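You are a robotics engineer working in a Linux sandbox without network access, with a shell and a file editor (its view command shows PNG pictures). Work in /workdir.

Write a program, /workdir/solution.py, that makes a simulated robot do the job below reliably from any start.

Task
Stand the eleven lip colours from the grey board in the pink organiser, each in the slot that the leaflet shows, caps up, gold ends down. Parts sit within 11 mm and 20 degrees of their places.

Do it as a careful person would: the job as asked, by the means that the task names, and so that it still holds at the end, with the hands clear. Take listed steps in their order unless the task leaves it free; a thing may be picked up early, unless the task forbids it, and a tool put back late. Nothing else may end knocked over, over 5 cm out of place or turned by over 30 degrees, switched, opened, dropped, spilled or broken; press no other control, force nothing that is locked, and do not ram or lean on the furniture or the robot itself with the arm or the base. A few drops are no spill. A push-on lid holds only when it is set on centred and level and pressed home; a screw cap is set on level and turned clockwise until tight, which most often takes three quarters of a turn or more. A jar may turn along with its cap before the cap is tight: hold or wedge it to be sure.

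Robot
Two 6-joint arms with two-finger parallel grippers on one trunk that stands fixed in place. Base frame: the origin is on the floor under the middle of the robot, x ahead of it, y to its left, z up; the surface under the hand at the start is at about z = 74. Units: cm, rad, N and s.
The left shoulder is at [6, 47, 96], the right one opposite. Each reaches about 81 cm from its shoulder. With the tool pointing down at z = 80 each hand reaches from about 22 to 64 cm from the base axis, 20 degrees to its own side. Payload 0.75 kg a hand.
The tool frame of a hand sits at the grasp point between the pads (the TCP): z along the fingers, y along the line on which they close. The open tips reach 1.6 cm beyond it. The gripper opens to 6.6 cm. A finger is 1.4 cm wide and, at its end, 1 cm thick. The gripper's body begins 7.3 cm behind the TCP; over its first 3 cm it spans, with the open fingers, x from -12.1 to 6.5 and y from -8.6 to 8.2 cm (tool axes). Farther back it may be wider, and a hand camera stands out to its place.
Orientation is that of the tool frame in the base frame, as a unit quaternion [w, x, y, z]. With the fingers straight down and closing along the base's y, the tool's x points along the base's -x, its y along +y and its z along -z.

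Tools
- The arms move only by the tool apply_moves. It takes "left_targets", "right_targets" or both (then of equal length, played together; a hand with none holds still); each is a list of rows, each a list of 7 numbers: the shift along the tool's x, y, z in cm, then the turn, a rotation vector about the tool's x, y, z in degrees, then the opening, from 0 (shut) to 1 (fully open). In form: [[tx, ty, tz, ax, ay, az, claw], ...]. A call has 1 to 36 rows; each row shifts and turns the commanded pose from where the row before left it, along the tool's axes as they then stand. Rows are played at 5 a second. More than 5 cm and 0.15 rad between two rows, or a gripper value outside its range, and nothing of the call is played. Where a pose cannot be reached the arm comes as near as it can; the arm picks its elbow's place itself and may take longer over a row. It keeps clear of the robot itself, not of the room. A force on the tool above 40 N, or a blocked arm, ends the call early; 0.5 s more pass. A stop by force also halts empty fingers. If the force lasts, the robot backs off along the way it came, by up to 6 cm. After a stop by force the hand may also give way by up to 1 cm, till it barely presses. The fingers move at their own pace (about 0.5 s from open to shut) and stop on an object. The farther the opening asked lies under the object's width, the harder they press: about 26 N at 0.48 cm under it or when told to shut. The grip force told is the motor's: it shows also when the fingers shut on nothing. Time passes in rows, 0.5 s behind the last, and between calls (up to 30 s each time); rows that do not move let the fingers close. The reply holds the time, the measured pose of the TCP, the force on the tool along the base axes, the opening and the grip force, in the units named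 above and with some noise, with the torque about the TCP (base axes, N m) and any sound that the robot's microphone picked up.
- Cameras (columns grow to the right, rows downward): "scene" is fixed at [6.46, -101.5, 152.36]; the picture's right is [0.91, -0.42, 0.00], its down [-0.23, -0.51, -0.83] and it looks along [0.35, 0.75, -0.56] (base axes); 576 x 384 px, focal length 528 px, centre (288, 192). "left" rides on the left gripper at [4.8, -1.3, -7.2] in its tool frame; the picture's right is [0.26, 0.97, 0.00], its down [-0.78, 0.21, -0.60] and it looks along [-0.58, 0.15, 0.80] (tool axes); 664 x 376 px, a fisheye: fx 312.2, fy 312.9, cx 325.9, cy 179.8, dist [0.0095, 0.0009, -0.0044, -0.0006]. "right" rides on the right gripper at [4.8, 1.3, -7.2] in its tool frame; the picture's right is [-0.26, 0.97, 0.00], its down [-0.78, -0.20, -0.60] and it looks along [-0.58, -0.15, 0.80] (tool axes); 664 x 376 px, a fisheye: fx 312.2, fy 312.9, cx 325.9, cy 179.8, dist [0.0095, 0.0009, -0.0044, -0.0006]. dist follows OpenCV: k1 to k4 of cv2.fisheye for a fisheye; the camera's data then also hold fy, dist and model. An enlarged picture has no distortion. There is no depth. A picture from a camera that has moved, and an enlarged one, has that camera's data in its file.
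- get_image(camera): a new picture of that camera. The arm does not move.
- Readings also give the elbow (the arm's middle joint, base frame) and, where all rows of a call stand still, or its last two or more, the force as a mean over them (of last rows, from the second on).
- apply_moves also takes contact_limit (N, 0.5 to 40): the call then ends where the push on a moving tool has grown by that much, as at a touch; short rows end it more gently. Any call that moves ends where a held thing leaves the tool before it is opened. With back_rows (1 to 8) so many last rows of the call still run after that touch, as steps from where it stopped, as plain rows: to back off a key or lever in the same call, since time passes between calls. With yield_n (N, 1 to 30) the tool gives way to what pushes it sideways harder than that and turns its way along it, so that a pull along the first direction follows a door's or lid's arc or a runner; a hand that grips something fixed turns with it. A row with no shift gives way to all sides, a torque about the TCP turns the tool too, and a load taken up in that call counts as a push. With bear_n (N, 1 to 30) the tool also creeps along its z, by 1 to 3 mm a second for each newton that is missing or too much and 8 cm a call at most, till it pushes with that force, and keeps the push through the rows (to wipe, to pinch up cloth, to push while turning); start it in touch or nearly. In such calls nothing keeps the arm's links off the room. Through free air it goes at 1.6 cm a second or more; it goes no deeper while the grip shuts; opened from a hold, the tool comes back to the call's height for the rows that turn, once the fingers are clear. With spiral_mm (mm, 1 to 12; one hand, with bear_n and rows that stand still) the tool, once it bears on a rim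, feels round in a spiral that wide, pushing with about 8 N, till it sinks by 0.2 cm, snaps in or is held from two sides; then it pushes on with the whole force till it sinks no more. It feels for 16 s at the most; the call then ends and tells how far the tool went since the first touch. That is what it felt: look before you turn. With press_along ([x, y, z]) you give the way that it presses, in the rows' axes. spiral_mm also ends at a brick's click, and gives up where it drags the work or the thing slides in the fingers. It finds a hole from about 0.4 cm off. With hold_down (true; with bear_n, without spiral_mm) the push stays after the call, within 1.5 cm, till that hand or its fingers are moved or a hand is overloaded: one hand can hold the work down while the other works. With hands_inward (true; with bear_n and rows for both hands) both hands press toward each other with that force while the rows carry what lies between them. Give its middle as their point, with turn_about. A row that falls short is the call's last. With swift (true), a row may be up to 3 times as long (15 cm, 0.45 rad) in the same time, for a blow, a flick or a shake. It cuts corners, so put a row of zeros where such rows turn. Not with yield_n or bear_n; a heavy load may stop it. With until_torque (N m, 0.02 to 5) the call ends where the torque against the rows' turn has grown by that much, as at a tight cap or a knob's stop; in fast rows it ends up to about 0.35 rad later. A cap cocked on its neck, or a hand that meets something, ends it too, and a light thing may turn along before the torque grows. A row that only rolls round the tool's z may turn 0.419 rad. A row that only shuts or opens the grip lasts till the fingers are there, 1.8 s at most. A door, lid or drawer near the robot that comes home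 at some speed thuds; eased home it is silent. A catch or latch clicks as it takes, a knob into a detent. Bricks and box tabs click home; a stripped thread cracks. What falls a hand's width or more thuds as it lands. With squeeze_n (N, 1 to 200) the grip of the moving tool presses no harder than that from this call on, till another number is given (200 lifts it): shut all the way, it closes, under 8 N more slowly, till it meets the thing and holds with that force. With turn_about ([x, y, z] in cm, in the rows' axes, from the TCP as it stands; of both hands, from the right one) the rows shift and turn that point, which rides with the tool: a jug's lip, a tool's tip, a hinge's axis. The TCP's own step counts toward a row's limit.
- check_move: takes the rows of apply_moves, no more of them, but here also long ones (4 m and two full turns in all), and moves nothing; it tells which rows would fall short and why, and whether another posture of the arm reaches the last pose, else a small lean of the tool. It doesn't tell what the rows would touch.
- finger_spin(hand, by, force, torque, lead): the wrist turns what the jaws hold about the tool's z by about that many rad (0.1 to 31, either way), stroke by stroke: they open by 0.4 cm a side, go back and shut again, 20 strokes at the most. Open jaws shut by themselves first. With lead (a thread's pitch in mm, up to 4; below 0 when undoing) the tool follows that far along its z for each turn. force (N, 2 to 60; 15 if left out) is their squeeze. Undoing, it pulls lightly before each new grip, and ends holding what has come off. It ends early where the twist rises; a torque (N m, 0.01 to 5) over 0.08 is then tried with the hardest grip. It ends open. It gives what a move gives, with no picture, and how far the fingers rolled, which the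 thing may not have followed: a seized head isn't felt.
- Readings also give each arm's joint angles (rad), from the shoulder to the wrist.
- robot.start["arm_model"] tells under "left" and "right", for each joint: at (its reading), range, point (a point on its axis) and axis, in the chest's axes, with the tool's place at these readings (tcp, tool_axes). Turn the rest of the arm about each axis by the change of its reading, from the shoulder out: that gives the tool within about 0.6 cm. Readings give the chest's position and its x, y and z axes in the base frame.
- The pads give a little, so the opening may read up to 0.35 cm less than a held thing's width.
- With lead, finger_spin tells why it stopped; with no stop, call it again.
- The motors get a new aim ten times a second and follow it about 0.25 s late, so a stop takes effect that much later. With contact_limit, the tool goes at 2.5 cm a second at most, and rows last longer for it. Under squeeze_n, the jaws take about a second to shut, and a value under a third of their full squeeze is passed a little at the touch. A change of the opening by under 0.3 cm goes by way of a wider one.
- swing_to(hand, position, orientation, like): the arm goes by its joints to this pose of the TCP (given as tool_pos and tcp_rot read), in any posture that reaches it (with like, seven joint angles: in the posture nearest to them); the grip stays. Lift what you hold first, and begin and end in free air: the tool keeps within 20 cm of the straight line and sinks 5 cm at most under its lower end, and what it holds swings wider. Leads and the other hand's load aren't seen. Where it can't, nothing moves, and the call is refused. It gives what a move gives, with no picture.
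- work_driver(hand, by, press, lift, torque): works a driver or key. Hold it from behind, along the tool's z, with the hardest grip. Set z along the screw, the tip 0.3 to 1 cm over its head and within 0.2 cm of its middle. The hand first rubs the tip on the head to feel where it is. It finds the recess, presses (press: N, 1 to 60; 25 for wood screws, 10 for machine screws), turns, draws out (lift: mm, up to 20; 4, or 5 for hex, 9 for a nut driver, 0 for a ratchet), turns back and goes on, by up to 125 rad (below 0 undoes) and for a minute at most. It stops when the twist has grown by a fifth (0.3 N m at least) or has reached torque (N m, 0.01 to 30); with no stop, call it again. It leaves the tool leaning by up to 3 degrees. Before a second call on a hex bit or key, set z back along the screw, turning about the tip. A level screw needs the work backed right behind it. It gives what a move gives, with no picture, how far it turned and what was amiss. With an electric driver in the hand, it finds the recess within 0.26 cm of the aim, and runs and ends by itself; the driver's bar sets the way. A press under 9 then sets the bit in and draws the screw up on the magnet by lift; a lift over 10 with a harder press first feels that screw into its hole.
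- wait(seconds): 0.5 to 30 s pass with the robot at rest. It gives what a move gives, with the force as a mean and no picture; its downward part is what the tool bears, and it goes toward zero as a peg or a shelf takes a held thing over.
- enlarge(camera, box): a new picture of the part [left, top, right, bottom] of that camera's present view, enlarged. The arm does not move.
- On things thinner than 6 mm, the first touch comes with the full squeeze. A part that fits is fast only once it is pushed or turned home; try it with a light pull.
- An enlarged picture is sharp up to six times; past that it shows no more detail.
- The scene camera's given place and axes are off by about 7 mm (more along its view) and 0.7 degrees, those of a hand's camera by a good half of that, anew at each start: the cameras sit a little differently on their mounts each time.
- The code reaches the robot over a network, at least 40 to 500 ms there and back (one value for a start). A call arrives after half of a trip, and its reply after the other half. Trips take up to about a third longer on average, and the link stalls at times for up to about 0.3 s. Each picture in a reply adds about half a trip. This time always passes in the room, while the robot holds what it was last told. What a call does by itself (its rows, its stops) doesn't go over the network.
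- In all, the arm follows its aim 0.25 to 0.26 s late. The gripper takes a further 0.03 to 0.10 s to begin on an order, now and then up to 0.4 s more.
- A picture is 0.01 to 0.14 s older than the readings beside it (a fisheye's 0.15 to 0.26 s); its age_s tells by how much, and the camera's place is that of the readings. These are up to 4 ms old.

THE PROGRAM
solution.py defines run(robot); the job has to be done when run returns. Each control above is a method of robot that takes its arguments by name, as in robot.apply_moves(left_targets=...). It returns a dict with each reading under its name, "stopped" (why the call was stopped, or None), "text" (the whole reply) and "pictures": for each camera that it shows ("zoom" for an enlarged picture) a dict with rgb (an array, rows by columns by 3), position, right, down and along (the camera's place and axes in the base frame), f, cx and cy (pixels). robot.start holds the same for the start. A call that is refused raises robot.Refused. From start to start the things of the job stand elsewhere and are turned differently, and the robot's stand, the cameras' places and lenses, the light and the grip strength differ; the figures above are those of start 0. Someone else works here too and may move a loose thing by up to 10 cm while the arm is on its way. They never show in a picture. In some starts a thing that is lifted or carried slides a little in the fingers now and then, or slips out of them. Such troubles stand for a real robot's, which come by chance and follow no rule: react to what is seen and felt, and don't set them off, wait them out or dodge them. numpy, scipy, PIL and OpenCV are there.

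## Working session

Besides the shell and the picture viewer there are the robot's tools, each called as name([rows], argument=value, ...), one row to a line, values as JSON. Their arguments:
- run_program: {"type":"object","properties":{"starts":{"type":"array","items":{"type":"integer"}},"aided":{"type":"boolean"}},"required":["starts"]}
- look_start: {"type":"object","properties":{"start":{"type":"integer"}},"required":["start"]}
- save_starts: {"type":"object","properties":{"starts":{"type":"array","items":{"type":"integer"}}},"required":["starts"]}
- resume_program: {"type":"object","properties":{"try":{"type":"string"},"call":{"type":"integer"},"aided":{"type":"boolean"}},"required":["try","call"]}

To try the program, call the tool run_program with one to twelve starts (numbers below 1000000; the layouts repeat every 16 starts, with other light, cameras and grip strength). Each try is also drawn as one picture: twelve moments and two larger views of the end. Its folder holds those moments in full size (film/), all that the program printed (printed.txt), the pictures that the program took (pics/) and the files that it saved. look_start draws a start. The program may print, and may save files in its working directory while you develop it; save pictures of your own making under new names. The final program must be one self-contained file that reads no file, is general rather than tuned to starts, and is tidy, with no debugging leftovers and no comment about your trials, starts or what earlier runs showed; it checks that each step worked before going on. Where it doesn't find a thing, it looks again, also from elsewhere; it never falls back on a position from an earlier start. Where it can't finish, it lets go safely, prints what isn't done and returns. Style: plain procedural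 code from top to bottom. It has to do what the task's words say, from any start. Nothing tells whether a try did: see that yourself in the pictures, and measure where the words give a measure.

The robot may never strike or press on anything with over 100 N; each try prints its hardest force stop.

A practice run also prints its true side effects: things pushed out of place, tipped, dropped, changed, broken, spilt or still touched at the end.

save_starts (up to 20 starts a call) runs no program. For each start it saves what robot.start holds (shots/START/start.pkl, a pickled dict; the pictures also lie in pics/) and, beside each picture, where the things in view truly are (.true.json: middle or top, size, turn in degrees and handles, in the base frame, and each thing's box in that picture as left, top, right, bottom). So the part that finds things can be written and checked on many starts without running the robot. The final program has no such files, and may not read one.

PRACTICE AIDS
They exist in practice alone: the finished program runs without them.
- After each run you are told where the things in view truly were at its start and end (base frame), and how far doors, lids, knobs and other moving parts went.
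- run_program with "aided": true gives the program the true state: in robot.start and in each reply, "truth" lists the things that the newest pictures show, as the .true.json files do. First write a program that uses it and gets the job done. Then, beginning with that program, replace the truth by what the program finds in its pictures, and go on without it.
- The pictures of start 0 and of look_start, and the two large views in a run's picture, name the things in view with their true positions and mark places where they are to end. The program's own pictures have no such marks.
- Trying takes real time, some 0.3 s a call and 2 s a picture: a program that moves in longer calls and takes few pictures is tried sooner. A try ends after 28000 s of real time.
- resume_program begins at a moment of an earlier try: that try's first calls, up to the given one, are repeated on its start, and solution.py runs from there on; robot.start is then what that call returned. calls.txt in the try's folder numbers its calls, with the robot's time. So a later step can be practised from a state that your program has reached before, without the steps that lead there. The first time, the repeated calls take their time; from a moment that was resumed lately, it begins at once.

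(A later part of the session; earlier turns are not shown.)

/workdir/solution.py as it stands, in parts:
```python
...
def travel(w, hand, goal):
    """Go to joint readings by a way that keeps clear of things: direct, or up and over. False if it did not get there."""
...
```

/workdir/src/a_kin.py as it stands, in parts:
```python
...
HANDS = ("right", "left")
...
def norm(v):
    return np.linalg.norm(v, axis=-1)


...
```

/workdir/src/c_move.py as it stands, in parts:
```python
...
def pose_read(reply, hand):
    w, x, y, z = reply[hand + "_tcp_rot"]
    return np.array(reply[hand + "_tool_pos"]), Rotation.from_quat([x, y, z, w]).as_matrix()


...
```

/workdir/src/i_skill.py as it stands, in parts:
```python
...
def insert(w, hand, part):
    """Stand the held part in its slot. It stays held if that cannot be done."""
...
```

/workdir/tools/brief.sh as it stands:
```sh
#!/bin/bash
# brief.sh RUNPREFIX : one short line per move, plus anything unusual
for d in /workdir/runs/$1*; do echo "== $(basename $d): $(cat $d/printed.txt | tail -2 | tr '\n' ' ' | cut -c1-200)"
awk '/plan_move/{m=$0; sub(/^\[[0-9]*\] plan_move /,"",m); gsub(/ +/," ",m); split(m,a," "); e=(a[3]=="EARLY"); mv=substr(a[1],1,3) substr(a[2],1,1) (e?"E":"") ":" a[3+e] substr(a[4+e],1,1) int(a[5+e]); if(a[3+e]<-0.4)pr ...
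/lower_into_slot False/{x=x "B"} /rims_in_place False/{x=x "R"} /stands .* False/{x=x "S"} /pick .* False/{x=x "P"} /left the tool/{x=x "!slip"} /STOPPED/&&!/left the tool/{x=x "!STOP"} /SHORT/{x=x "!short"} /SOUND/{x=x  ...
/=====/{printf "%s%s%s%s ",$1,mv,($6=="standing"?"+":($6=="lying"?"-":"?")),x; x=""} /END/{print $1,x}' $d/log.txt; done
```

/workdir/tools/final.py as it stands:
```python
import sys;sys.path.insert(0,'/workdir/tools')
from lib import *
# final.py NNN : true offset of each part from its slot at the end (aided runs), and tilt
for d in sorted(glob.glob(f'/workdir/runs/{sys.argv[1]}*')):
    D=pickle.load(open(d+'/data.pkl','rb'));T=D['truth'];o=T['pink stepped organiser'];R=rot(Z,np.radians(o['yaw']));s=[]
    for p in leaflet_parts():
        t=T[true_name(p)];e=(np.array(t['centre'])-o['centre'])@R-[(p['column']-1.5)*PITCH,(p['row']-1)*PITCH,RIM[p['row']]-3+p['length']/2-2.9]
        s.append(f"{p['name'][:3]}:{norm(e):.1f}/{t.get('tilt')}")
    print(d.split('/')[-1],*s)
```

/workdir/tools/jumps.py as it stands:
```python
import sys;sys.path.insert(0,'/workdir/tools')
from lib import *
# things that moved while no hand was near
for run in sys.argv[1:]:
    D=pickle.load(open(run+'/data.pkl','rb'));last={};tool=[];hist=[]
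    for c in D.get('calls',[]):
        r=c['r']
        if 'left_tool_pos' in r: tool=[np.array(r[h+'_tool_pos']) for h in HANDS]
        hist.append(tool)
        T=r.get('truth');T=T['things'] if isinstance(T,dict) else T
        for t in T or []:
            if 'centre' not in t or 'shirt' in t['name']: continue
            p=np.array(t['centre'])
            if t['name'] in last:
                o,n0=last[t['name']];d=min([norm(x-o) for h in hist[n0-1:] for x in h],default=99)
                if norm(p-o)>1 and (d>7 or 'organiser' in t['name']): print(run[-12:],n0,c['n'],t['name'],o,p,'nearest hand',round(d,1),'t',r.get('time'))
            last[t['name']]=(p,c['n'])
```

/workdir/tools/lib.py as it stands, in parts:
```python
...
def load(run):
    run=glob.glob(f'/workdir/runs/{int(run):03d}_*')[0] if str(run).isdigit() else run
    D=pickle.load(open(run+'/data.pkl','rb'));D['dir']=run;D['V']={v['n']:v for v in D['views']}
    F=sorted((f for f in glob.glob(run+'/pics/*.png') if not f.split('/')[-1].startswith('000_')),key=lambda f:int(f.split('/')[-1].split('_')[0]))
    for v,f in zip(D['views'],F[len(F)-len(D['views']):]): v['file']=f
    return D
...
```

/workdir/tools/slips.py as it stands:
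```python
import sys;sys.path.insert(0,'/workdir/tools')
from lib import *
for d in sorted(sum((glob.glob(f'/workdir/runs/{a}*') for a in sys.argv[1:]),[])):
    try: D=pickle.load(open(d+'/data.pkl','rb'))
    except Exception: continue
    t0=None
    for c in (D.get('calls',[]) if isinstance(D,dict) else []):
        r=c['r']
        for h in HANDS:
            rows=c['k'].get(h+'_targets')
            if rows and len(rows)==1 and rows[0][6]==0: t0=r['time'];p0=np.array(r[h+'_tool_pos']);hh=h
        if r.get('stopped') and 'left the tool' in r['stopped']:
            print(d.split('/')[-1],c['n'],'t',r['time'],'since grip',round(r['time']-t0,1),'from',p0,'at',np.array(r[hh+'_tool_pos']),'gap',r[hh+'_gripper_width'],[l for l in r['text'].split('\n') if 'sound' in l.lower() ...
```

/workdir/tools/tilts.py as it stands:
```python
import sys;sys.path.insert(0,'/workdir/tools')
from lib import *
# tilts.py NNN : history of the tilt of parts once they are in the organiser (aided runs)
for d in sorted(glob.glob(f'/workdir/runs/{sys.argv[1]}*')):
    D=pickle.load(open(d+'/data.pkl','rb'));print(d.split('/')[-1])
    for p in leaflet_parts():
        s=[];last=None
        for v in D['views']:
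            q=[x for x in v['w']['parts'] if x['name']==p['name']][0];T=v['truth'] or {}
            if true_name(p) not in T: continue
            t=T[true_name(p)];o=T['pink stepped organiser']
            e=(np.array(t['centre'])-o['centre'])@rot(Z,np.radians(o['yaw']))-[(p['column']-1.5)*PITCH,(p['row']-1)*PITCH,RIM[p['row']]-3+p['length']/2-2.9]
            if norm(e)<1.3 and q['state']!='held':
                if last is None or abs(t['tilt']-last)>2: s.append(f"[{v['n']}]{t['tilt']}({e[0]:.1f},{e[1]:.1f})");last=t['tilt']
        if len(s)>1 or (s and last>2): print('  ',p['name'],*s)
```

run_program(starts=[32,33,37,38,40,43,46,47], aided=true)

```text
start 32: the program ran to its end; ended at 868 s after 409 calls; force stops 0; side effects: none; picture: runs/015_start32/film.png
truly, at the start (base frame, cm): pink stepped organiser middle [53.5, -7.5, 77.7], turned -164.0 degrees; red lip gloss middle [36.8, -26.1, 75.7], turned -98.0 degrees; yellow lip gloss middle [51.0, 15.3, 75.7], turned -85.0 degrees; purple lip gloss middle [37.1, 4.1, 75.7], turned 80.0 degrees; green lip gloss middle [50.2, -20.7, 75.7], turned 93.0 degrees; blue lip tint middle [49.3, -32.3, 75.7], turned -102.0 degrees; orange lip tint middle [37.0, 15.9, 75.7], turned -102.0 degrees; pink lip tint middle [51.1, 3.5, 75.7], turned -94.0 degrees; teal lip tint middle [35.8, -20.1, 75.7], turned -81.0 degrees; black lipstick middle [37.4, 9.9, 75.8], turned -87.0 degrees; white lipstick middle [35.0, -32.4, 75.8], turned 76.0 degrees; brown lipstick middle [50.6, 9.3, 75.8], turned 99.0 degrees; grey felt board middle [43.3, -8.3, 74.4], turned -92.0 degrees; white washing basket middle [52.5, 39.0, 78.5], turned 180.0 degrees; lilac t-shirt middle [54.8, 39.8, 78.8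]; organiser leaflet middle [77.1, -3.4, 87.3], turned -84.0 degrees
truly, at the end (base frame, cm): pink stepped organiser middle [53.5, -7.5, 77.7], turned -165.0 degrees; red lip gloss middle [58.2, -9.1, 82.9], turned -105.0 degrees; yellow lip gloss middle [55.6, -9.7, 82.9], turned -104.0 degrees; purple lip gloss middle [53.1, -10.6, 82.9], turned -117.0 degrees; green lip gloss middle [50.3, -11.5, 82.9], turned -125.0 degrees; blue lip tint middle [57.3, -6.4, 80.8], turned -164.0 degrees; orange lip tint middle [54.8, -7.2, 80.8], turned -156.0 degrees; pink lip tint middle [52.4, -8.0, 80.8], turned -166.0 degrees; teal lip tint middle [49.7, -8.7, 80.8], turned -75.0 degrees; black lipstick middle [56.8, -3.8, 78.9], turned -165.0 degrees; white lipstick middle [54.1, -4.7, 78.9], turned -99.0 degrees; brown lipstick middle [49.0, -6.0, 78.9], turned -174.0 degrees; white washing basket middle [52.5, 39.0, 78.5], turned 180.0 degrees; lilac t-shirt middle [54.8, 39.8, 78.8]; folded lilac t-shirt middle [46.9, -58.4, 76.9], turned -89.0 degrees; folded lilac t-shirt middle [48.6, -57.9, 74.9], turned -91.0 degrees
All eleven lip colours stand in their slots.

start 33: the program ran to its end; ended at 1087 s after 515 calls; force stops 0; side effects: none; picture: runs/015_start33/film.png
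truly, at the start (base frame, cm): pink stepped organiser middle [32.2, -8.4, 77.7], turned 2.0 degrees; red lip gloss middle [36.8, -30.3, 75.7], turned -100.0 degrees; yellow lip gloss middle [53.0, 10.4, 75.7], turned -87.0 degrees; purple lip gloss middle [38.5, -0.2, 75.7], turned 78.0 degrees; green lip gloss middle [50.4, -25.5, 75.7], turned 91.0 degrees; blue lip tint middle [48.9, -37.1, 75.7], turned -104.0 degrees; orange lip tint middle [39.0, 11.6, 75.7], turned -104.0 degrees; pink lip tint middle [52.5, -1.4, 75.7], turned -96.0 degrees; teal lip tint middle [36.1, -24.2, 75.7], turned -83.0 degrees; black lipstick middle [39.2, 5.6, 75.8], turned -89.0 degrees; white lipstick middle [34.7, -36.5, 75.8], turned 74.0 degrees; brown lipstick middle [52.3, 4.4, 75.8], turned 97.0 degrees; lilac t-shirt middle [54.8, 34.8, 78.8]; white washing basket middle [52.5, 34.0, 78.5], turned 180.0 degrees; grey felt board middle [44.2, -12.8, 74.4], turned -94.0 degrees
truly, at the end (base frame, cm): pink stepped organiser middle [32.0, -8.2, 77.7], turned -1.0 degrees; red lip gloss middle [27.9, -5.7, 82.9], turned -1.0 degrees; yellow lip gloss middle [30.6, -5.3, 82.9], turned 30.0 degrees; purple lip gloss middle [33.2, -5.4, 82.9], turned 28.0 degrees; green lip gloss middle [36.1, -5.5, 82.9], turned 37.0 degrees; blue lip tint middle [28.2, -8.0, 80.8], turned 13.0 degrees; orange lip tint middle [30.8, -8.0, 80.8], turned -1.0 degrees; pink lip tint middle [33.3, -8.1, 80.8], turned -179.0 degrees; teal lip tint middle [36.1, -8.0, 80.8], turned -1.0 degrees; black lipstick middle [28.0, -10.9, 78.9], turned 0.0 degrees; white lipstick middle [30.6, -10.9, 78.9], turned 40.0 degrees; brown lipstick middle [36.0, -10.9, 78.9], turned -6.0 degrees; lilac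 t-shirt middle [54.8, 34.8, 78.8]; white washing basket middle [52.5, 34.0, 78.5], turned 180.0 degrees
All eleven lip colours stand in their slots.

start 37: the program ran to its end; ended at 1103 s after 543 calls; force stops 0; side effects: none; picture: runs/015_start37/film.png
truly, at the start (base frame, cm): pink stepped organiser middle [41.9, -1.2, 77.7], turned 32.0 degrees; red lip gloss middle [48.1, -20.2, 75.7], turned -94.0 degrees; yellow lip gloss middle [59.6, 22.1, 75.7], turned -81.0 degrees; purple lip gloss middle [46.4, 10.0, 75.7], turned 84.0 degrees; green lip gloss middle [61.1, -13.9, 75.7], turned 97.0 degrees; blue lip tint middle [60.9, -25.5, 75.7], turned -98.0 degrees; orange lip tint middle [45.6, 21.7, 75.7], turned -98.0 degrees; pink lip tint middle [60.4, 10.3, 75.7], turned -90.0 degrees; teal lip tint middle [46.7, -14.2, 75.7], turned -77.0 degrees; black lipstick middle [46.4, 15.8, 75.8], turned -83.0 degrees; white lipstick middle [46.7, -26.6, 75.8], turned 80.0 degrees; brown lipstick middle [59.6, 16.1, 75.8], turned 103.0 degrees; grey felt board middle [53.4, -2.0, 74.4], turned -88.0 degrees; white washing basket middle [62.5, 44.0, 78.5], turned 180.0 degrees; lilac t-shirt middle [64.8, 44.8, 78.8]
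truly, at the end (base frame, cm): pink stepped organiser middle [41.9, -1.2, 77.7], turned 32.0 degrees; red lip gloss middle [37.0, -0.8, 82.9], turned -9.0 degrees; yellow lip gloss middle [39.1, 0.4, 82.9], turned 1.0 degrees; purple lip gloss middle [41.5, 2.0, 82.9], turned -77.0 degrees; green lip gloss middle [43.8, 3.0, 82.9], turned 18.0 degrees; blue lip tint middle [38.3, -3.1, 80.8], turned -62.0 degrees; orange lip tint middle [40.7, -1.9, 80.8], turned 31.0 degrees; pink lip tint middle [43.0, -0.4, 80.8], turned 21.0 degrees; teal lip tint middle [45.2, 1.0, 80.8], turned 24.0 degrees; black lipstick middle [39.7, -5.6, 78.9], turned -8.0 degrees; white lipstick middle [42.1, -4.2, 78.9], turned 30.0 degrees; brown lipstick middle [46.6, -1.4, 78.9], turned 21.0 degrees
All eleven lip colours stand in their slots.

start 38: the program ran to its end; ended at 894 s after 428 calls; force stops 0; side effects: none; picture: runs/015_start38/film.png
truly, at the start (base frame, cm): pink stepped organiser middle [46.3, -10.7, 77.7], turned -150.0 degrees; red lip gloss middle [37.1, -31.0, 75.7], turned -93.0 degrees; yellow lip gloss middle [48.0, 11.3, 75.7], turned -80.0 degrees; purple lip gloss middle [35.0, -0.9, 75.7], turned 85.0 degrees; green lip gloss middle [50.0, -24.6, 75.7], turned 98.0 degrees; blue lip tint middle [49.9, -36.2, 75.7], turned -97.0 degrees; orange lip tint middle [34.0, 10.9, 75.7], turned -97.0 degrees; pink lip tint middle [49.0, -0.4, 75.7], turned -89.0 degrees; teal lip tint middle [35.6, -25.1, 75.7], turned -76.0 degrees; black lipstick middle [34.9, 4.9, 75.8], turned -82.0 degrees; white lipstick middle [35.8, -37.4, 75.8], turned 81.0 degrees; brown lipstick middle [48.1, 5.3, 75.8], turned 104.0 degrees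; grey felt board middle [42.2, -12.8, 74.4], turned -87.0 degrees
truly, at the end (base frame, cm): pink stepped organiser middle [46.3, -10.6, 77.7], turned -150.0 degrees; red lip gloss middle [51.4, -11.0, 82.9], turned -125.0 degrees; yellow lip gloss middle [48.8, -12.1, 82.9], turned -117.0 degrees; purple lip gloss middle [46.6, -13.5, 82.9], turned -110.0 degrees; green lip gloss middle [44.3, -14.9, 82.9], turned -116.0 degrees; blue lip tint middle [49.8, -8.6, 80.8], turned -156.0 degrees; orange lip tint middle [47.5, -10.0, 80.8], turned -158.0 degrees; pink lip tint middle [45.0, -11.4, 80.8], turned -159.0 degrees; teal lip tint middle [42.8, -12.4, 80.8], turned -141.0 degrees; black lipstick middle [48.4, -6.2, 78.9], turned -166.0 degrees; white lipstick middle [46.2, -7.6, 78.9], turned -108.0 degrees; brown lipstick middle [41.3, -10.3, 78.9], turned -140.0 degrees; lilac t-shirt middle [54.8, 34.8, 78.8]; white washing basket middle [52.5, 34.0, 78.5], turned 180.0 degrees
All eleven lip colours stand in their slots.

start 40: the program ran to its end; ended at 881 s after 423 calls; force stops 0; side effects: none; picture: runs/015_start40/film.png
truly, at the start (base frame, cm): pink stepped organiser middle [55.3, -12.6, 77.7], turned -4.0 degrees; red lip gloss middle [36.7, -30.2, 75.7], turned -99.0 degrees; yellow lip gloss middle [51.6, 11.0, 75.7], turned -86.0 degrees; purple lip gloss middle [37.5, 0.0, 75.7], turned 79.0 degrees; green lip gloss middle [50.2, -25.0, 75.7], turned 92.0 degrees; blue lip tint middle [49.1, -36.5, 75.7], turned -103.0 degrees; orange lip tint middle [37.6, 11.8, 75.7], turned -103.0 degrees; pink lip tint middle [51.4, -0.8, 75.7], turned -95.0 degrees; teal lip tint middle [35.8, -24.1, 75.7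], turned -82.0 degrees; black lipstick middle [37.9, 5.8, 75.8], turned -88.0 degrees; white lipstick middle [34.9, -36.4, 75.8], turned 75.0 degrees; brown lipstick middle [51.1, 5.0, 75.8], turned 98.0 degrees; grey felt board middle [43.5, -12.5, 74.4], turned -93.0 degrees; lilac t-shirt middle [54.8, 34.8, 78.8]; white washing basket middle [52.5, 34.0, 78.5], turned 180.0 degrees
truly, at the end (base frame, cm): pink stepped organiser middle [55.3, -12.6, 77.7], turned -4.0 degrees; red lip gloss middle [51.5, -9.6, 82.9], turned -82.0 degrees; yellow lip gloss middle [54.2, -9.7, 82.9], turned -81.0 degrees; purple lip gloss middle [57.0, -10.1, 82.9], turned -84.0 degrees; green lip gloss middle [59.7, -10.2, 82.9], turned -6.0 degrees; blue lip tint middle [51.3, -12.2, 80.8], turned -93.0 degrees; orange lip tint middle [54.0, -12.2, 80.8], turned -4.0 degrees; pink lip tint middle [56.7, -12.6, 80.8], turned -1.0 degrees; teal lip tint middle [59.2, -12.8, 80.8], turned -5.0 degrees; black lipstick middle [51.1, -14.9, 78.9], turned -35.0 degrees; white lipstick middle [53.8, -15.1, 78.9], turned -4.0 degrees; brown lipstick middle [59.3, -15.5, 78.9], turned -23.0 degrees; lilac t-shirt middle [54.8, 34.8, 78.8]; white washing basket middle [52.5, 34.0, 78.5], turned 180.0 degrees
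All eleven lip colours stand in their slots.

start 43: the program ran to its end; ended at 915 s after 433 calls; force stops 0; side effects: none; picture: runs/015_start43/film.png
truly, at the start (base frame, cm): pink stepped organiser middle [40.7, 2.3, 77.7], turned -175.0 degrees; red lip gloss middle [46.4, -16.1, 75.7], turned -98.0 degrees; yellow lip gloss middle [61.0, 25.1, 75.7], turned -85.0 degrees; purple lip gloss middle [47.0, 14.1, 75.7], turned 80.0 degrees; green lip gloss middle [59.8, -10.8, 75.7], turned 93.0 degrees; blue lip tint middle [58.8, -22.4, 75.7], turned -102.0 degrees; orange lip tint middle [47.0, 25.9, 75.7], turned -102.0 degrees; pink lip tint middle [61.0, 13.3, 75.7], turned -94.0 degrees; teal lip tint middle [45.5, -10.1, 75.7], turned -81.0 degrees; black lipstick middle [47.4, 19.9, 75.8], turned -87.0 degrees; white lipstick middle [44.6, -22.4, 75.8], turned 76.0 degrees; brown lipstick middle [60.6, 19.2, 75.8], turned 99.0 degrees; grey felt board middle [53.1, 1.6, 74.4], turned -92.0 degrees; white washing basket middle [62.5, 49.0, 78.5], turned -180.0 degrees; lilac t-shirt middle [64.7, 49.8, 78.8]
truly, at the end (base frame, cm): pink stepped organiser middle [40.7, 2.3, 77.7], turned -175.0 degrees; red lip gloss middle [44.9, -0.4, 82.9], turned -95.0 degrees; yellow lip gloss middle [42.4, -0.3, 82.9], turned -97.0 degrees; purple lip gloss middle [39.6, -0.4, 82.9], turned -127.0 degrees; green lip gloss middle [36.9, -0.5, 82.9], turned -68.0 degrees; blue lip tint middle [44.9, 2.6, 80.8], turned -176.0 degrees; orange lip tint middle [42.3, 2.3, 80.8], turned 177.0 degrees; pink lip tint middle [39.6, 2.1, 80.8], turned -176.0 degrees; teal lip tint middle [36.8, 1.8, 80.8], turned -172.0 degrees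; black lipstick middle [44.5, 5.2, 78.9], turned 145.0 degrees; white lipstick middle [41.8, 5.1, 78.9], turned -175.0 degrees; brown lipstick middle [36.5, 4.7, 78.9], turned -174.0 degrees
All eleven lip colours stand in their slots.

start 46: the program ran to its end; ended at 1011 s after 423 calls; force stops 0; side effects: none; picture: runs/015_start46/film.png
truly, at the start (base frame, cm): pink stepped organiser middle [39.0, -6.7, 77.7], turned -112.0 degrees; red lip gloss middle [40.7, -27.2, 75.7], turned -99.0 degrees; yellow lip gloss middle [55.9, 13.8, 75.7], turned -86.0 degrees; purple lip gloss middle [41.7, 3.0, 75.7], turned 79.0 degrees; green lip gloss middle [54.1, -22.1, 75.7], turned 92.0 degrees; blue lip tint middle [52.9, -33.7, 75.7], turned -103.0 degrees; orange lip tint middle [41.9, 14.8, 75.7], turned -103.0 degrees; pink lip tint middle [55.6, 2.0, 75.7], turned -95.0 degrees; teal lip tint middle [39.8, -21.2, 75.7], turned -82.0 degrees; black lipstick middle [42.2, 8.8, 75.8], turned -88.0 degrees; white lipstick middle [38.7, -33.4, 75.8], turned 75.0 degrees; brown lipstick middle [55.4, 7.9, 75.8], turned 98.0 degrees; grey felt board middle [47.6, -9.6, 74.4], turned -93.0 degrees; white washing basket middle [57.5, 39.0, 78.5], turned -180.0 degrees; lilac t-shirt middle [59.7, 39.8, 78.8]
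truly, at the end (base frame, cm): pink stepped organiser middle [38.9, -6.6, 77.7], turned -111.0 degrees; red lip gloss middle [42.9, -3.9, 82.9], turned -109.0 degrees; yellow lip gloss middle [42.1, -6.2, 82.9], turned -66.0 degrees; purple lip gloss middle [41.0, -9.0, 82.9], turned -89.0 degrees; green lip gloss middle [40.0, -11.4, 82.9], turned -83.0 degrees; blue lip tint middle [40.5, -2.8, 80.8], turned 162.0 degrees; orange lip tint middle [39.7, -5.3, 80.8], turned -117.0 degrees; pink lip tint middle [38.4, -7.9, 80.8], turned -110.0 degrees; teal lip tint middle [37.5, -10.3, 80.8], turned -111.0 degrees; white lipstick middle [37.0, -4.4, 78.9], turned -71.0 degrees; brown lipstick middle [35.0, -9.4, 78.9], turned -130.0 degrees
All eleven lip colours stand in their slots.

start 47: the program ran to its end; ended at 1071 s after 479 calls; force stops 0; side effects: none; picture: runs/015_start47/film.png
truly, at the start (base frame, cm): pink stepped organiser middle [39.6, 1.0, 77.7], turned -5.0 degrees; red lip gloss middle [41.2, -14.2, 75.7], turned -96.0 degrees; yellow lip gloss middle [54.1, 27.6, 75.7], turned -83.0 degrees; purple lip gloss middle [40.5, 16.0, 75.7], turned 82.0 degrees; green lip gloss middle [54.4, -8.4, 75.7], turned 95.0 degrees; blue lip tint middle [53.8, -20.0, 75.7], turned -100.0 degrees; orange lip tint middle [40.1, 27.8, 75.7], turned -100.0 degrees; pink lip tint middle [54.5, 15.8, 75.7], turned -92.0 degrees; teal lip tint middle [40.0, -8.2, 75.7], turned -79.0 degrees; black lipstick middle [40.7, 21.8, 75.8], turned -85.0 degrees; white lipstick middle [39.6, -20.5, 75.8], turned 78.0 degrees; brown lipstick middle [53.9, 21.6, 75.8], turned 101.0 degrees; grey felt board middle [47.1, 3.8, 74.4],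 turned -90.0 degrees; lilac t-shirt middle [59.8, 49.8, 78.8]; white washing basket middle [57.5, 49.0, 78.5], turned 180.0 degrees
truly, at the end (base frame, cm): pink stepped organiser middle [39.5, 1.4, 77.7], turned -7.0 degrees; red lip gloss middle [35.9, 4.5, 82.9], turned -57.0 degrees; yellow lip gloss middle [38.5, 4.1, 82.9], turned -63.0 degrees; purple lip gloss middle [41.2, 3.8, 82.9], turned -174.0 degrees; green lip gloss middle [43.8, 3.8, 82.9], turned -9.0 degrees; blue lip tint middle [35.4, 2.1, 80.8], turned -13.0 degrees; orange lip tint middle [38.4, 1.7, 80.8], turned -91.0 degrees; pink lip tint middle [40.7, 1.5, 80.8], turned -5.0 degrees; teal lip tint middle [43.3, 1.0, 80.8], turned -13.0 degrees; black lipstick middle [35.0, -0.7, 78.9], turned -6.0 degrees; white lipstick middle [37.6, -1.1, 78.9], turned 30.0 degrees; brown lipstick middle [43.0, -1.8, 78.9], turned -13.0 degrees; folded lilac t-shirt middle [51.9, -48.4, 76.9], turned -89.0 degrees
All eleven lip colours stand in their slots.
```

```bash
cd /workdir; cp -r src old/src_015; tools/brief.sh 015; python tools/final.py 015; python tools/tilts.py 015; grep -h straighten runs/015_*/log.txt; python tools/slips.py 015; python tools/jumps.py runs/015_*
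```

```text
== 015_start32: All eleven lip colours stand in their slots. 
[76]redg:0.97r55+ [92]yelg:0.82l105- [118]yelg:0.97r55+ [142]purg:0.97r55+ [167]greg:0.94r65+ [181]blut:0.8r90- [208]blut:0.91l65+ [236]orat:0.6l55+ [250]pint:0.67l75- [274]pint:0.77l55+ [300]teat:0.73r55+ [336]blal:0.75l65+B [364]whil:0.74r55+ [388]brol:0.98l55+ [409] S
== 015_start33: All eleven lip colours stand in their slots. 
[90]redg:0.98r55+!short!STOP [107]yelg:0.68l120- [133]yelg:0.98r55+ [145]purg:0.78r90?!slip!snd [175]purg:0.98r55+ [198]greg:0.92r75+ [222]teat:0.96r65+ [242]pint:0.6l60- [258]pint:0.61l60- [270]pint:0.69r45?P [289]pint:0.59r60- [312]pint:0.69r45+ [328]orat:0.58l120- [355]orat:0.73r55+ [398]blut:0.75r55+B [413]blal:0.9l90- [439]blal:0.99r55+ [463]whil:0.79r65+ [487]brol:0.94r45+ [515] ^
== 015_start37: All eleven lip colours stand in their slots. 
[81]greg:0.98r55+ [108]purg:0.95l55+ [122]yelg:0.75l60- [146]yelg:0.93r45+ [156]redg:0.9r75?P [184]redg:0.9r75+ [200]teat:0.8r90- [226]teat:0.87r55+ [241]pint:0.57l60- [267]pint:0.65r45+ [282]orat:0.4l105?!slip [300]orat:0.58l75- [309]orat:0.68r45?P [329]orat:0.61l45-!slip [353]orat:0.69r45+ [357]blut:0.64r90?P [376]blut:0.31r60- [403]blut:0.71r65+ [422]brol:0.63l105- [436]brol:0.77l60- [461]brol:0.94r45+ [487]whil:0.99r55+ [502]blal:0.79l45- [528]blal:0.9r45+ [543] 
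== 015_start38: All eleven lip colours stand in their slots. 
[75]redg:0.94r65+ [90]yelg:0.81l60- [115]yelg:0.98r55+ [140]purg:0.97r55+ [168]greg:0.92r75+S [194]teat:0.68r75+ [208]pint:0.41r75- [236]pint:0.51l45+ [264]orat:0.52l65+ [279]blut:0.55r90- [305]blut:0.64l45+ [329]blal:0.96l65+ [344]whil:0.84r90- [371]whil:0.92r45+ [413]brol:0.98r55+B [428] 
== 015_start40: All eleven lip colours stand in their slots. 
[80]greg:0.93r75+ [103]purg:0.96r55+ [119]yelg:0.84l105- [144]yelg:0.96r55+ [169]redg:0.96r55+ [196]teat:0.95r65+ [211]pint:0.54l45- [235]pint:0.63r45+ [252]orat:0.57l60- [277]orat:0.67r45+ [301]blut:0.72r65+ [304]brol:0.78r55-P [319]brol:0.85l60- [346]brol:0.98r55+ [369]whil:0.91r65+ [384]blal:0.7l90- [408]blal:0.77r55+ [423] 
== 015_start43: All eleven lip colours stand in their slots. 
[76]redg:0.9r75+ [87]yelg:0.79l120? [116]yelg:0.96r55+ [142]purg:0.95l65+ [165]greg:0.96r55+ [179]teat:0.63r45- [206]teat:0.92l45+ [220]pint:0.5l60- [246]pint:0.63l45+ [260]orat:0.54l105- [287]orat:0.63l45+ [302]blut:0.53r60- [330]blut:0.61l45+ [353]brol:0.99l55+ [368]whil:0.75r60- [392]whil:0.95l45+ [417]blal:0.76l65+ [433] 
== 015_start46: All eleven lip colours stand in their slots. 
[77]redg:0.99r55+ [92]yelg:0.62l60- [101]yelg:0.97r55?P [132]yelg:0.97r55+!slip [156]purg:0.92r45+ [180]greg:0.96r65+ [206]teat:0.98r55+ [222]pint:0.55l120- [247]pint:0.64r45+ [276]orat:0.58l65+ [292]blut:0.6r120- [316]blut:0.74l55+ [325]blal:0.91l90? [354]blal:0.99l55+ [382]whil:0.81r55+ [407]brol:0.97l65+ [423] 
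== 015_start47: All eleven lip colours stand in their slots. 
[90]greg:0.99r55+ [101]purg:0.96l55?!slip [129]purg:0.96l55+ [143]yelg:0.8l60- [170]yelg:0.92r45+ [196]redg:0.92r75+ [213]teat:0.9r90- [239]teat:0.99r55+ [255]pint:0.54l120- [281]pint:0.64r45+ [308]orat:0.6l65+ [323]blut:0.63r90- [348]blut:0.7r55+ [363]blal:0.79l60- [372]blal:0.99r55?P [401]blal:0.99r55+ [425]whil:0.97r55+ [440]brol:0.75l45- [464]brol:0.97r65+ [479] 
015_start32 red:0.1/0 yel:0.1/0 pur:0.2/0 gre:0.3/0 blu:0.1/0 ora:0.0/0 pin:0.3/0 tea:0.2/0 bla:0.1/0 whi:0.2/0 bro:0.1/0
015_start33 red:0.3/0 yel:0.2/0 pur:0.2/0 gre:0.1/0 blu:0.3/0 ora:0.2/0 pin:0.1/0 tea:0.3/0 bla:0.1/0 whi:0.1/0 bro:0.1/0
015_start37 red:0.3/0 yel:0.2/0 pur:0.2/0 gre:0.3/0 blu:0.3/0 ora:0.1/0 pin:0.1/0 tea:0.1/0 bla:0.2/0 whi:0.1/0 bro:0.2/0
015_start38 red:0.3/0 yel:0.2/0 pur:0.2/0 gre:0.2/0 blu:0.0/0 ora:0.1/0 pin:0.2/0 tea:0.2/0 bla:0.1/0 whi:0.1/0 bro:0.2/0
015_start40 red:0.1/0 yel:0.1/0 pur:0.2/0 gre:0.2/0 blu:0.1/0 ora:0.3/0 pin:0.1/0 tea:0.2/0 bla:0.1/0 whi:0.1/0 bro:0.2/0
015_start43 red:0.4/0 yel:0.1/0 pur:0.1/0 gre:0.2/0 blu:0.2/0 ora:0.3/0 pin:0.3/0 tea:0.2/0 bla:0.2/0 whi:0.1/0 bro:0.1/0
015_start46 red:0.1/0 yel:0.2/0 pur:0.2/0 gre:0.1/0 blu:0.1/0 ora:0.3/0 pin:0.0/0 tea:0.1/0 bla:0.1/0 whi:0.1/0 bro:0.1/0
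015_start47 red:0.1/0 yel:0.1/0 pur:0.1/0 gre:0.2/0 blu:0.2/0 ora:0.3/0 pin:0.3/0 tea:0.2/0 bla:0.2/0 whi:0.2/0 bro:0.2/0
015_start32
015_start33
   red gloss [90]0(-0.2,0.1) [373]13(-0.1,0.9) [513]0(-0.1,-0.3)
015_start37
015_start38
015_start40
015_start43
015_start46
015_start47
[510] straighten red gloss [-0.02  0.23] True
015_start33 144 t 372.2 since grip 7.9 from [41.87 -0.65 76.28] at [42.93 -1.87 80.97] gap 0.0 []
015_start37 279 t 585.5 since grip 11.2 from [45.9  21.47 76.52] at [47.96 21.76 78.45] gap 0.0 []
015_start37 310 t 643.7 since grip 2.8 from [53.64 -0.25 77.16] at [52.94 -0.79 79.11] gap 0.0 []
015_start46 102 t 286.9 since grip 3.5 from [ 49.93 -10.69  76.9 ] at [ 49.75 -10.93  80.12] gap 0.01 []
015_start47 100 t 279.0 since grip 4.8 from [35.84 17.15 76.8 ] at [36.6  15.58 90.12] gap 0.0 []
/015_start37 356 357 blue lip tint [ 62.3 -17.8  75.7] [ 62.7 -16.   75.7] nearest hand 9.5 t None
```

```bash
cd /workdir && show(){ awk -F'[][]' -v a=$2 -v b=$3 '$2>=a && $2<=b' runs/$1/log.txt | cut -c1-160; echo; }; grep -n "SHORT\|STOPPED\|SOUND" runs/015_start33/log.txt | cut -c1-330; show 015_start33 262 274; show 015_start37 150 160; show 015_start37 354 362;  show 015_start40 302 305; show 015_start43 80 92; show 015_start46 96 103
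```

```text
27:[24] SHORT ["right hand out of reach, approached as far as the arm can: row 15 (row 15: the arm would meet the robot's body; short by 0.4 cm and 0.14 rad)"]
28:[25] STOPPED stopped (right hand): the arm was blocked (hand on the robot's body); the commanded pose is now the measured one
160:[144] STOPPED stopped in row 26 (right hand): the held thing left the tool; the commanded pose is now the measured one
161:[144] SOUND ['heard: thud']
[262] fit_rod pink tint lying 0.31 top [ 0.28  0.06 -1.18] foot [ 0.18  0.08 -1.18] T [ 0.84 -3.06  0.07] 0.8s
[264] fit_rod pink tint lying 0.31 top [-0.07 -0.01 -0.08] foot [ 0.05  0.01 -0.08] T [ 0.82 -2.98  0.07] 0.8s
[266] nudge 77.37 [-0.22 -0.1  -0.22] [-5.  -3.1  1.7] 0.0s
[267] nudge 76.67 [ 0.11  0.03 -0.07] [-0.6 -0.1  0.8] 0.0s
[268] set_gap right 0 0.0 0.0s
[269] set_gap right 3.4 3.4 0.0s
[270] pick pink tint False lost 1.7s
[270] make_move ===== pink tint lost 1.7s
[272] set_gap left 6.6 6.58 0.0s
[274] fit_rod pink tint lying 0.7 top [-0.18 -0.   -0.05] foot [ 0.22 -0.   -0.04] T [-0.09  0.04 -0.  ] 0.6s
[274] scan lost: [] doubtful 0 0.9s
[274] plan_move pink tint  0.59 right 60.0 [ 49.99 -13.42 300.  ] 8.7s

[150] fit_rod red gloss lying 0.73 top [-0.04  0.01  0.03] foot [-0.02  0.01  0.03] T [-0.02 -0.09  0.01] 0.6s
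[152] nudge 77.46 [0.46 0.34 0.39] [-6.1 -3.3  1.7] 0.0s
[153] nudge 77.46 [-0.59 -0.36 -0.64] [ 7.3  3.4 -0.8] 0.0s
[154] nudge 76.76 [ 0.07  0.09 -0.09] [-7.4 -3.5  1.6] 0.0s
[155] set_gap right 0 1.65 0.0s
[156] pick red gloss False lost 0.7s
[156] make_move ===== red gloss lost 0.7s
[157] set_gap right 6.6 6.58 0.0s
[159] fit_rod red gloss lying 0.68 top [ 0.35  0.   -0.13] foot [-0.61 -0.   -0.09] T [ 0.03  0.06 -0.  ] 0.5s
[159] scan lost: [] doubtful 0 0.9s
[159] plan_move red gloss  0.9 right 75.0 None 0.2s
[160] set_gap right 3.4 3.38 0.0s

[354] set_gap right 3.4 3.36 0.0s
[357] fit_rod blue tint lying 0.11 top [0.33 0.16 0.19] foot [-1.22 -0.08  0.33] T [ -1.56 -10.02   0.05] 0.6s
[357] pick blue tint False lost 0.7s
[357] make_move ===== blue tint lost 0.7s
[358] set_gap right 6.6 6.59 0.0s
[360] fit_rod blue tint lying 0.64 top [-0.02 -0.   -0.18] foot [-0.36 -0.   -0.17] T [ 0.03  0.05 -0.  ] 0.4s
[360] scan lost: ['blue tint'] doubtful 1 0.7s
[362] fit_rod blue tint lying 0.65 top [ 0.18  0.   -0.01] foot [-0.14  0.   -0.  ] T [0.07 0.03 0.  ] 0.5s
[362] scan lost: [] doubtful 0 0.8s
[362] plan_move blue tint  0.31 right 60.0 [ 55.63 -19.92 300.  ] 5.9s

[302] set_gap right 3.4 3.39 0.0s
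[304] fit_rod brown lipstick lying 0.71 top [-0.2   0.13  0.09] foot [-0.13  0.14  0.09] T [-0.06  0.03  0.16] 0.6s
[304] pick brown lipstick False lying 0.7s
[304] make_move ===== brown lipstick lying 0.7s
[304] plan_move brown lipstick  0.85 left 60.0 [ 50.19   7.28 210.  ] 10.7s

[80] fit_rod yellow gloss lying 0.82 top [-0.01 -0.   -0.05] foot [ 0.02 -0.   -0.05] T [-0.06 -0.01 -0.01] 0.5s
[82] nudge 77.41 [ 0.43 -0.2   0.32] [-4.9  3.4  1.2] 0.0s
[83] nudge 76.71 [-0.11 -0.03  0.09] [ 2.  -0.3  0.8] 0.0s
[84] set_gap left 0 1.62 0.0s
[85] pick yellow gloss True held 0.5s
[87] make_move ===== yellow gloss lost 0.6s
[88] set_gap left 6.6 6.61 0.0s
[90] fit_rod yellow gloss lying 0.75 top [-0.11 -0.   -0.18] foot [-0.07 -0.   -0.18] T [-0.02 -0.06 -0.  ] 0.6s
[90] scan lost: [] doubtful 0 1.0s
[90] plan_move yellow gloss  0.96 right 55.0 None 0.3s
[92] set_gap right 3.4 3.34 0.0s

[96] fit_rod yellow gloss lying 0.76 top [ 0.03  0.06 -0.13] foot [ 0.01  0.06 -0.13] T [0.02 0.06 0.06] 0.6s
[98] nudge 77.46 [0.05 0.15 0.13] [-3.6 -2.   1.8] 0.0s
[99] nudge 76.76 [ 0.08 -0.05  0.  ] [-4.1 -0.8  1.1] 0.0s
[100] set_gap right 0 1.66 0.0s
[101] pick yellow gloss False lost 0.6s
[101] make_move ===== yellow gloss lost 0.6s
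[102] STOPPED stopped in row 1 (right hand): the held thing left the tool; the commanded pose is now the measured one
```

```bash
cd /workdir && cat > tools/orgmoves.py <<'E'
import sys;sys.path.insert(0,'/workdir/tools')
from lib import *
# when the organiser moved, and the greatest force changes
for d in sorted(glob.glob(f'/workdir/runs/{sys.argv[1]}*')):
    D=pickle.load(open(d+'/data.pkl','rb'));last=None;out=[];F=[]
    for c in D['calls']:
        r=c['r'];T=r.get('truth');T=T['things'] if isinstance(T,dict) else T
        if 'left_wrist_force' in r: F.append((max(norm(np.array(r[h+'_wrist_force'])) for h in HANDS),c['n']))
        for t in T or []:
            if t['name']=='pink stepped organiser':
                p=np.r_[t['centre'][:2],t['yaw']]
                if last is not None and (norm(p[:2]-last[0][:2])>0.15 or abs(p[2]-last[0][2])>1.1): out.append(f"[{last[1]}-{c['n']}]{p-last[0]}")
                last=(p,c['n'])
    print(d.split('/')[-1],*out,'F',[(round(f),n) for f,n in sorted(F)[-3:]])
E
python tools/orgmoves.py 014;python tools/orgmoves.py 015
```

```text
014_start18 F [(10, 259), (10, 113), (11, 112)]
014_start23 F [(10, 37), (10, 216), (10, 13)]
014_start25 F [(9, 213), (9, 197), (11, 10)]
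014_start26 F [(10, 297), (10, 293), (10, 294)]
014_start28 F [(9, 8), (9, 242), (9, 292)]
014_start29 [136-137][0.  0.2 1. ] F [(9, 36), (10, 13), (11, 291)]
015_start32 F [(9, 15), (10, 320), (10, 319)]
015_start33 F [(32, 233), (34, 234), (35, 235)]
015_start37 F [(10, 421), (10, 13), (16, 281)]
015_start38 F [(10, 22), (10, 41), (10, 397)]
015_start40 F [(8, 31), (8, 241), (8, 317)]
015_start43 F [(10, 399), (10, 398), (10, 394)]
015_start46 F [(10, 256), (10, 215), (11, 290)]
015_start47 F [(8, 437), (9, 440), (9, 152)]
```

```bash
cd /workdir && cat > tools/calls.py <<'E'
import sys;sys.path.insert(0,'/workdir/tools')
from lib import *
# calls.py RUNDIR from to : pose, gap and force after each call
D=pickle.load(open('/workdir/runs/'+sys.argv[1]+'/data.pkl','rb'))
for c in D['calls']:
    r=c['r']
    if int(sys.argv[2])<=c['n']<=int(sys.argv[3]) and 'time' in r and 'left_tool_pos' in r:
        hs=[h for h in HANDS if h+'_targets' in c['k'] or c['k'].get('hand')==h] or HANDS
        print(c['n'],c['name'],r['time'],*[f"{h[0]} rows {len(c['k'].get(h+'_targets',[]))} p{np.array(r[h+'_tool_pos'])} z{pose_read(r,h)[1][:,2]} x{pose_read(r,h)[1][:,0]} gap {r[h+'_gripper_width']} F{np.array(r[h+'_wrist_force'])}" for h in hs],(r.get('stopped') or '')[:40])
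E
python tools/calls.py 015_start33 20 27; python tools/calls.py 015_start33 229 240; awk -F'[][]' '$2>=222 && $2<=259' runs/015_start33/log.txt | cut -c1-150; python tools/calls.py 015_start37 275 282;  python tools/calls.py 013_start20 395 401
```

```text
20 apply_moves 69.4 r rows 4 p[33.72 -9.18 94.33] z[-0.34  0.18 -0.92] x[-0.89  0.24  0.38] gap 6.6 F[ 0.9  0.5 -1.3] 
22 apply_moves 74.2 r rows 18 p[ 27.07 -15.05  85.52] z[ 0.17  0.75 -0.64] x[-0.96  0.28  0.08] gap 6.6 F[ 3.5  1.7 -2.7] 
24 apply_moves 78.6 r rows 36 p[ 18.5  -15.12  83.75] z[-0.16  0.52 -0.84] x[-0.14 -0.85 -0.5 ] gap 6.6 F[-0.8  0.6 -0.1] 
25 swing_to 79.3 r rows 0 p[ 18.47 -15.15  83.76] z[-0.17  0.52 -0.84] x[-0.14 -0.85 -0.5 ] gap 6.6 F[-1.1 -0.8  1.1] stopped (right hand): the arm was blocke
27 apply_moves 87.0 r rows 32 p[30.87 -1.36 86.58] z[ 0.4  -0.53 -0.75] x[ 0.64  0.74 -0.18] gap 6.6 F[0.6 0.7 1.5] 
229 apply_moves 538.1 l rows 4 p[49.28 -1.19 76.95] z[ 0.48 -0.07 -0.87] x[-0.87  0.1  -0.49] gap 3.34 F[-0.7  1.8  1.2] 
230 apply_moves 539.1 l rows 1 p[49.24 -1.2  76.83] z[ 0.48 -0.07 -0.87] x[-0.87  0.11 -0.49] gap 1.7 F[-0.3  0.5  1.9] 
231 apply_moves 541.3 l rows 8 p[48.83 -0.84 78.95] z[ 0.45 -0.05 -0.89] x[-0.88  0.12 -0.46] gap 1.69 F[ 1.1  0.5 -2.7] 
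232 apply_moves 546.0 l rows 20 p[50.69 -3.52 85.17] z[ 0.17 -0.55 -0.82] x[-0.21  0.79 -0.58] gap 1.68 F[ 1.7 -4.2 19. ] 
233 apply_moves 547.9 l rows 7 p[51.25 -3.94 84.79] z[ 0.2  -0.58 -0.79] x[-0.2   0.77 -0.61] gap 1.67 F[ 3.7 -8.  30.7] 
234 apply_moves 549.3 l rows 4 p[51.11 -3.91 84.55] z[ 0.19 -0.58 -0.79] x[-0.2   0.77 -0.61] gap 1.66 F[-0.3 -7.3 33.3] 
235 apply_moves 550.5 l rows 3 p[50.99 -3.95 84.42] z[ 0.19 -0.58 -0.79] x[-0.21  0.77 -0.61] gap 1.66 F[  3.8 -11.9  33. ] 
236 apply_moves 553.5 l rows 12 p[51.7  -3.05 86.77] z[ 0.18 -0.56 -0.81] x[-0.23  0.78 -0.59] gap 1.7 F[ 0.4  0.  -3. ] 
237 apply_moves 555.4 l rows 6 p[48.97 -2.52 80.65] z[ 0.24 -0.44 -0.87] x[-0.45  0.74 -0.5 ] gap 1.69 F[ 4.1 -4.6  0.6] 
238 apply_moves 557.0 l rows 5 p[48.95 -2.39 77.44] z[ 0.24 -0.44 -0.86] x[-0.44  0.74 -0.5 ] gap 1.69 F[ 1.8 -1.5  2.5] 
239 apply_moves 558.4 l rows 4 p[49.52 -2.51 77.5 ] z[ 0.25 -0.44 -0.86] x[-0.44  0.74 -0.51] gap 1.69 F[-2.   1.4  1.6] 
240 apply_moves 559.7 l rows 4 p[49.53 -2.63 77.3 ] z[ 0.25 -0.45 -0.86] x[-0.44  0.74 -0.51] gap 1.69 F[-2.5  3.9  5.1] 
[222] fit_rod teal tint standing 0.68 top [ 0.01  0.08 -0.01] foot [ 0.08 -0.03 -0.01] T [ 0.09 -0.06 -0.01] 0.6s
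[222] stands teal tint True [0.   0.01] 0.6s
[222] make_move ===== teal tint standing 3.5s
[222] plan_move pink tint  0.6 left 60.0 [ 50.54  -5.44 285.  ] 8.5s
[224] set_gap left 3.4 3.34 0.0s
[226] fit_rod pink tint lying 0.73 top [-0.22  0.03  0.13] foot [0.22 0.02 0.14] T [0.03 0.02 0.03] 0.6s
[228] nudge 77.45 [ 0.19 -0.12  0.27] [-4.5  5.5  1.6] 0.0s
[229] nudge 76.75 [ 0.   -0.17  0.18] [-0.7  1.8  1.2] 0.0s
[230] set_gap left 0 1.7 0.0s
[231] pick pink tint True held 0.7s
[234] nudge 77.47 [ 0.95 -1.56  6.65] [-0.3 -7.3 33.3] 0.0s
[235] nudge 77.47 [ 0.83 -1.6   6.52] [  3.8 -11.9  33. ] 0.0s
[239] nudge 77.47 [ 0.18  0.2  -0.31] [-2.   1.4  1.6] 0.0s
[240] nudge 76.77 [0.18 0.07 0.18] [-2.5  3.9  5.1] 0.0s
[241] set_gap left 3.4 3.37 0.0s
[242] make_move ===== pink tint lying 0.8s
[242] plan_move pink tint  0.61 left 60.0 [ 50.54  -5.44 285.  ] 8.3s
[243] set_gap left 3.4 3.37 0.0s
[245] fit_rod pink tint lying 0.26 top [ 0.4  -0.13 -1.48] foot [ 0.2  -0.1  -1.48] T [ 2.95 -4.82 -0.11] 0.6s
[247] fit_rod pink tint lying 0.38 top [-0.09  0.   -1.41] foot [ 0.03  0.01 -1.4 ] T [ 2.19 -3.64 -0.11] 0.6s
[249] nudge 77.31 [-0.01  0.1  -0.83] [-4.5  4.2  3.7] 0.0s
[250] nudge 76.61 [ 0.09 -0.09  0.13] [ 0.2 -1.1 -1.2] 0.0s
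[251] set_gap left 0 1.71 0.0s
[252] pick pink tint True held 1.3s
[255] nudge 77.47 [ 0.08 -0.11  0.07] [-5.4  5.   1.1] 0.0s
[256] nudge 76.77 [-0.01 -0.06  0.04] [-4.1  3.3  1.4] 0.0s
[257] set_gap left 3.4 3.39 0.0s
[258] make_move ===== pink tint lying 1.4s
[258] plan_move pink tint  0.69 right 45.0 None 0.2s
275 apply_moves 574.3 l rows 1 p[45.9  21.47 76.52] z[-0.25  0.04 -0.97] x[-0.96  0.1   0.26] gap 1.67 F[-4.3  4.1  1.1] 
276 apply_moves 576.3 l rows 7 p[45.62 21.63 79.81] z[-0.27  0.05 -0.96] x[-0.96  0.09  0.28] gap 1.67 F[ 0.2  0.6 -3.7] 
277 apply_moves 583.3 l rows 32 p[48.15 21.65 81.44] z[ 0.28 -0.02 -0.96] x[0.96 0.03 0.28] gap 1.67 F[ 0.6 -0.5  2.4] 
278 apply_moves 584.7 l rows 4 p[47.96 21.76 78.45] z[ 0.28 -0.01 -0.96] x[0.96 0.02 0.28] gap 0.0 F[-0.6  1.3  2. ] 
279 apply_moves 585.5 l rows 3 p[47.96 21.76 78.45] z[ 0.28 -0.01 -0.96] x[0.96 0.02 0.28] gap 0.0 F[-0.8 -0.6  1. ] stopped in row 1 (left hand): the held t
280 swing_to 586.3 l rows 0 p[47.96 21.76 78.44] z[ 0.28 -0.01 -0.96] x[0.96 0.02 0.28] gap 0.0 F[0.1 0.8 4.6] 
281 apply_moves 587.7 l rows 4 p[48.07 21.35 78.41] z[ 0.28 -0.01 -0.96] x[0.96 0.02 0.28] gap 0.0 F[-8.1  4.7 12.5] 
282 apply_moves 589.8 l rows 7 p[47.66 21.71 81.93] z[ 0.25  0.01 -0.97] x[0.97 0.01 0.25] gap 0.0 F[-1.   0.5 -2.1] 
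395 apply_moves 871.8 r rows 1 p[ 41.07 -27.06  76.53] z[-0.   -0.06 -1.  ] x[-0.96  0.29 -0.01] gap 1.89 F[-0.9 -0.9  2.1] 
396 apply_moves 873.8 r rows 7 p[ 40.68 -27.28  80.11] z[-0.02 -0.08 -1.  ] x[-0.96  0.28  0.  ] gap 1.89 F[-1.6  0.4 -3. ] 
397 apply_moves 879.4 r rows 25 p[ 42.95 -25.26  80.88] z[ 0.02 -0.05 -1.  ] x[ 0.84 -0.53  0.04] gap 1.89 F[-4.1 -2.4  0.5] 
398 apply_moves 881.1 r rows 5 p[ 43.31 -24.97  78.35] z[ 0.02 -0.05 -1.  ] x[ 0.85 -0.53  0.04] gap 0.0 F[0.6 0.9 2.3] 
399 apply_moves 882.0 r rows 5 p[ 43.28 -24.94  78.32] z[ 0.02 -0.04 -1.  ] x[ 0.85 -0.53  0.04] gap 0.0 F[-1.3 -0.7  0.7] stopped in row 2 (right hand): the held 
400 swing_to 882.8 r rows 0 p[ 43.28 -24.95  78.31] z[ 0.02 -0.04 -1.  ] x[ 0.85 -0.53  0.04] gap 0.0 F[ 0.8 -1.2  4.6] 
401 apply_moves 884.2 r rows 4 p[ 43.33 -24.9   78.31] z[ 0.02 -0.04 -1.  ] x[ 0.85 -0.53  0.04] gap 0.0 F[-7.1 -2.3 13.3] 
```

```bash
cd /workdir
grep -n "^23[0-3]\b\|^ *23[0-3]\b" runs/015_start33/calls.txt | cut -c1-150; python - <<'E'
import pickle
D=pickle.load(open('/workdir/runs/015_start33/data.pkl','rb'))
rows=[c for c in D['calls'] if c['n']==232][0]['k']['left_targets']
open('/workdir/solution.py','w').write(f'''
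rows={rows!r}
def run(robot):
    for a,b in ((0,0),(0,5),(5,10),(10,15),(15,20)):
        if b>a:
            r=robot.apply_moves(left_targets=rows[a:b]);print(r["left_tool_pos"],r["left_wrist_force"])
        r=robot.get_image(camera="left")
        T=r["truth"];T=T["things"] if isinstance(T,dict) else T
        print([(t["centre"],t.get("tilt")) for t in T if t["name"]=="pink lip tint"])
    robot.enlarge(camera="scene",box=[200,60,400,260])
''')
E
```

```text
230:230 539.1 s apply_moves
231:231 541.3 s apply_moves
232:232 546.0 s apply_moves
233:233 547.9 s apply_moves
```

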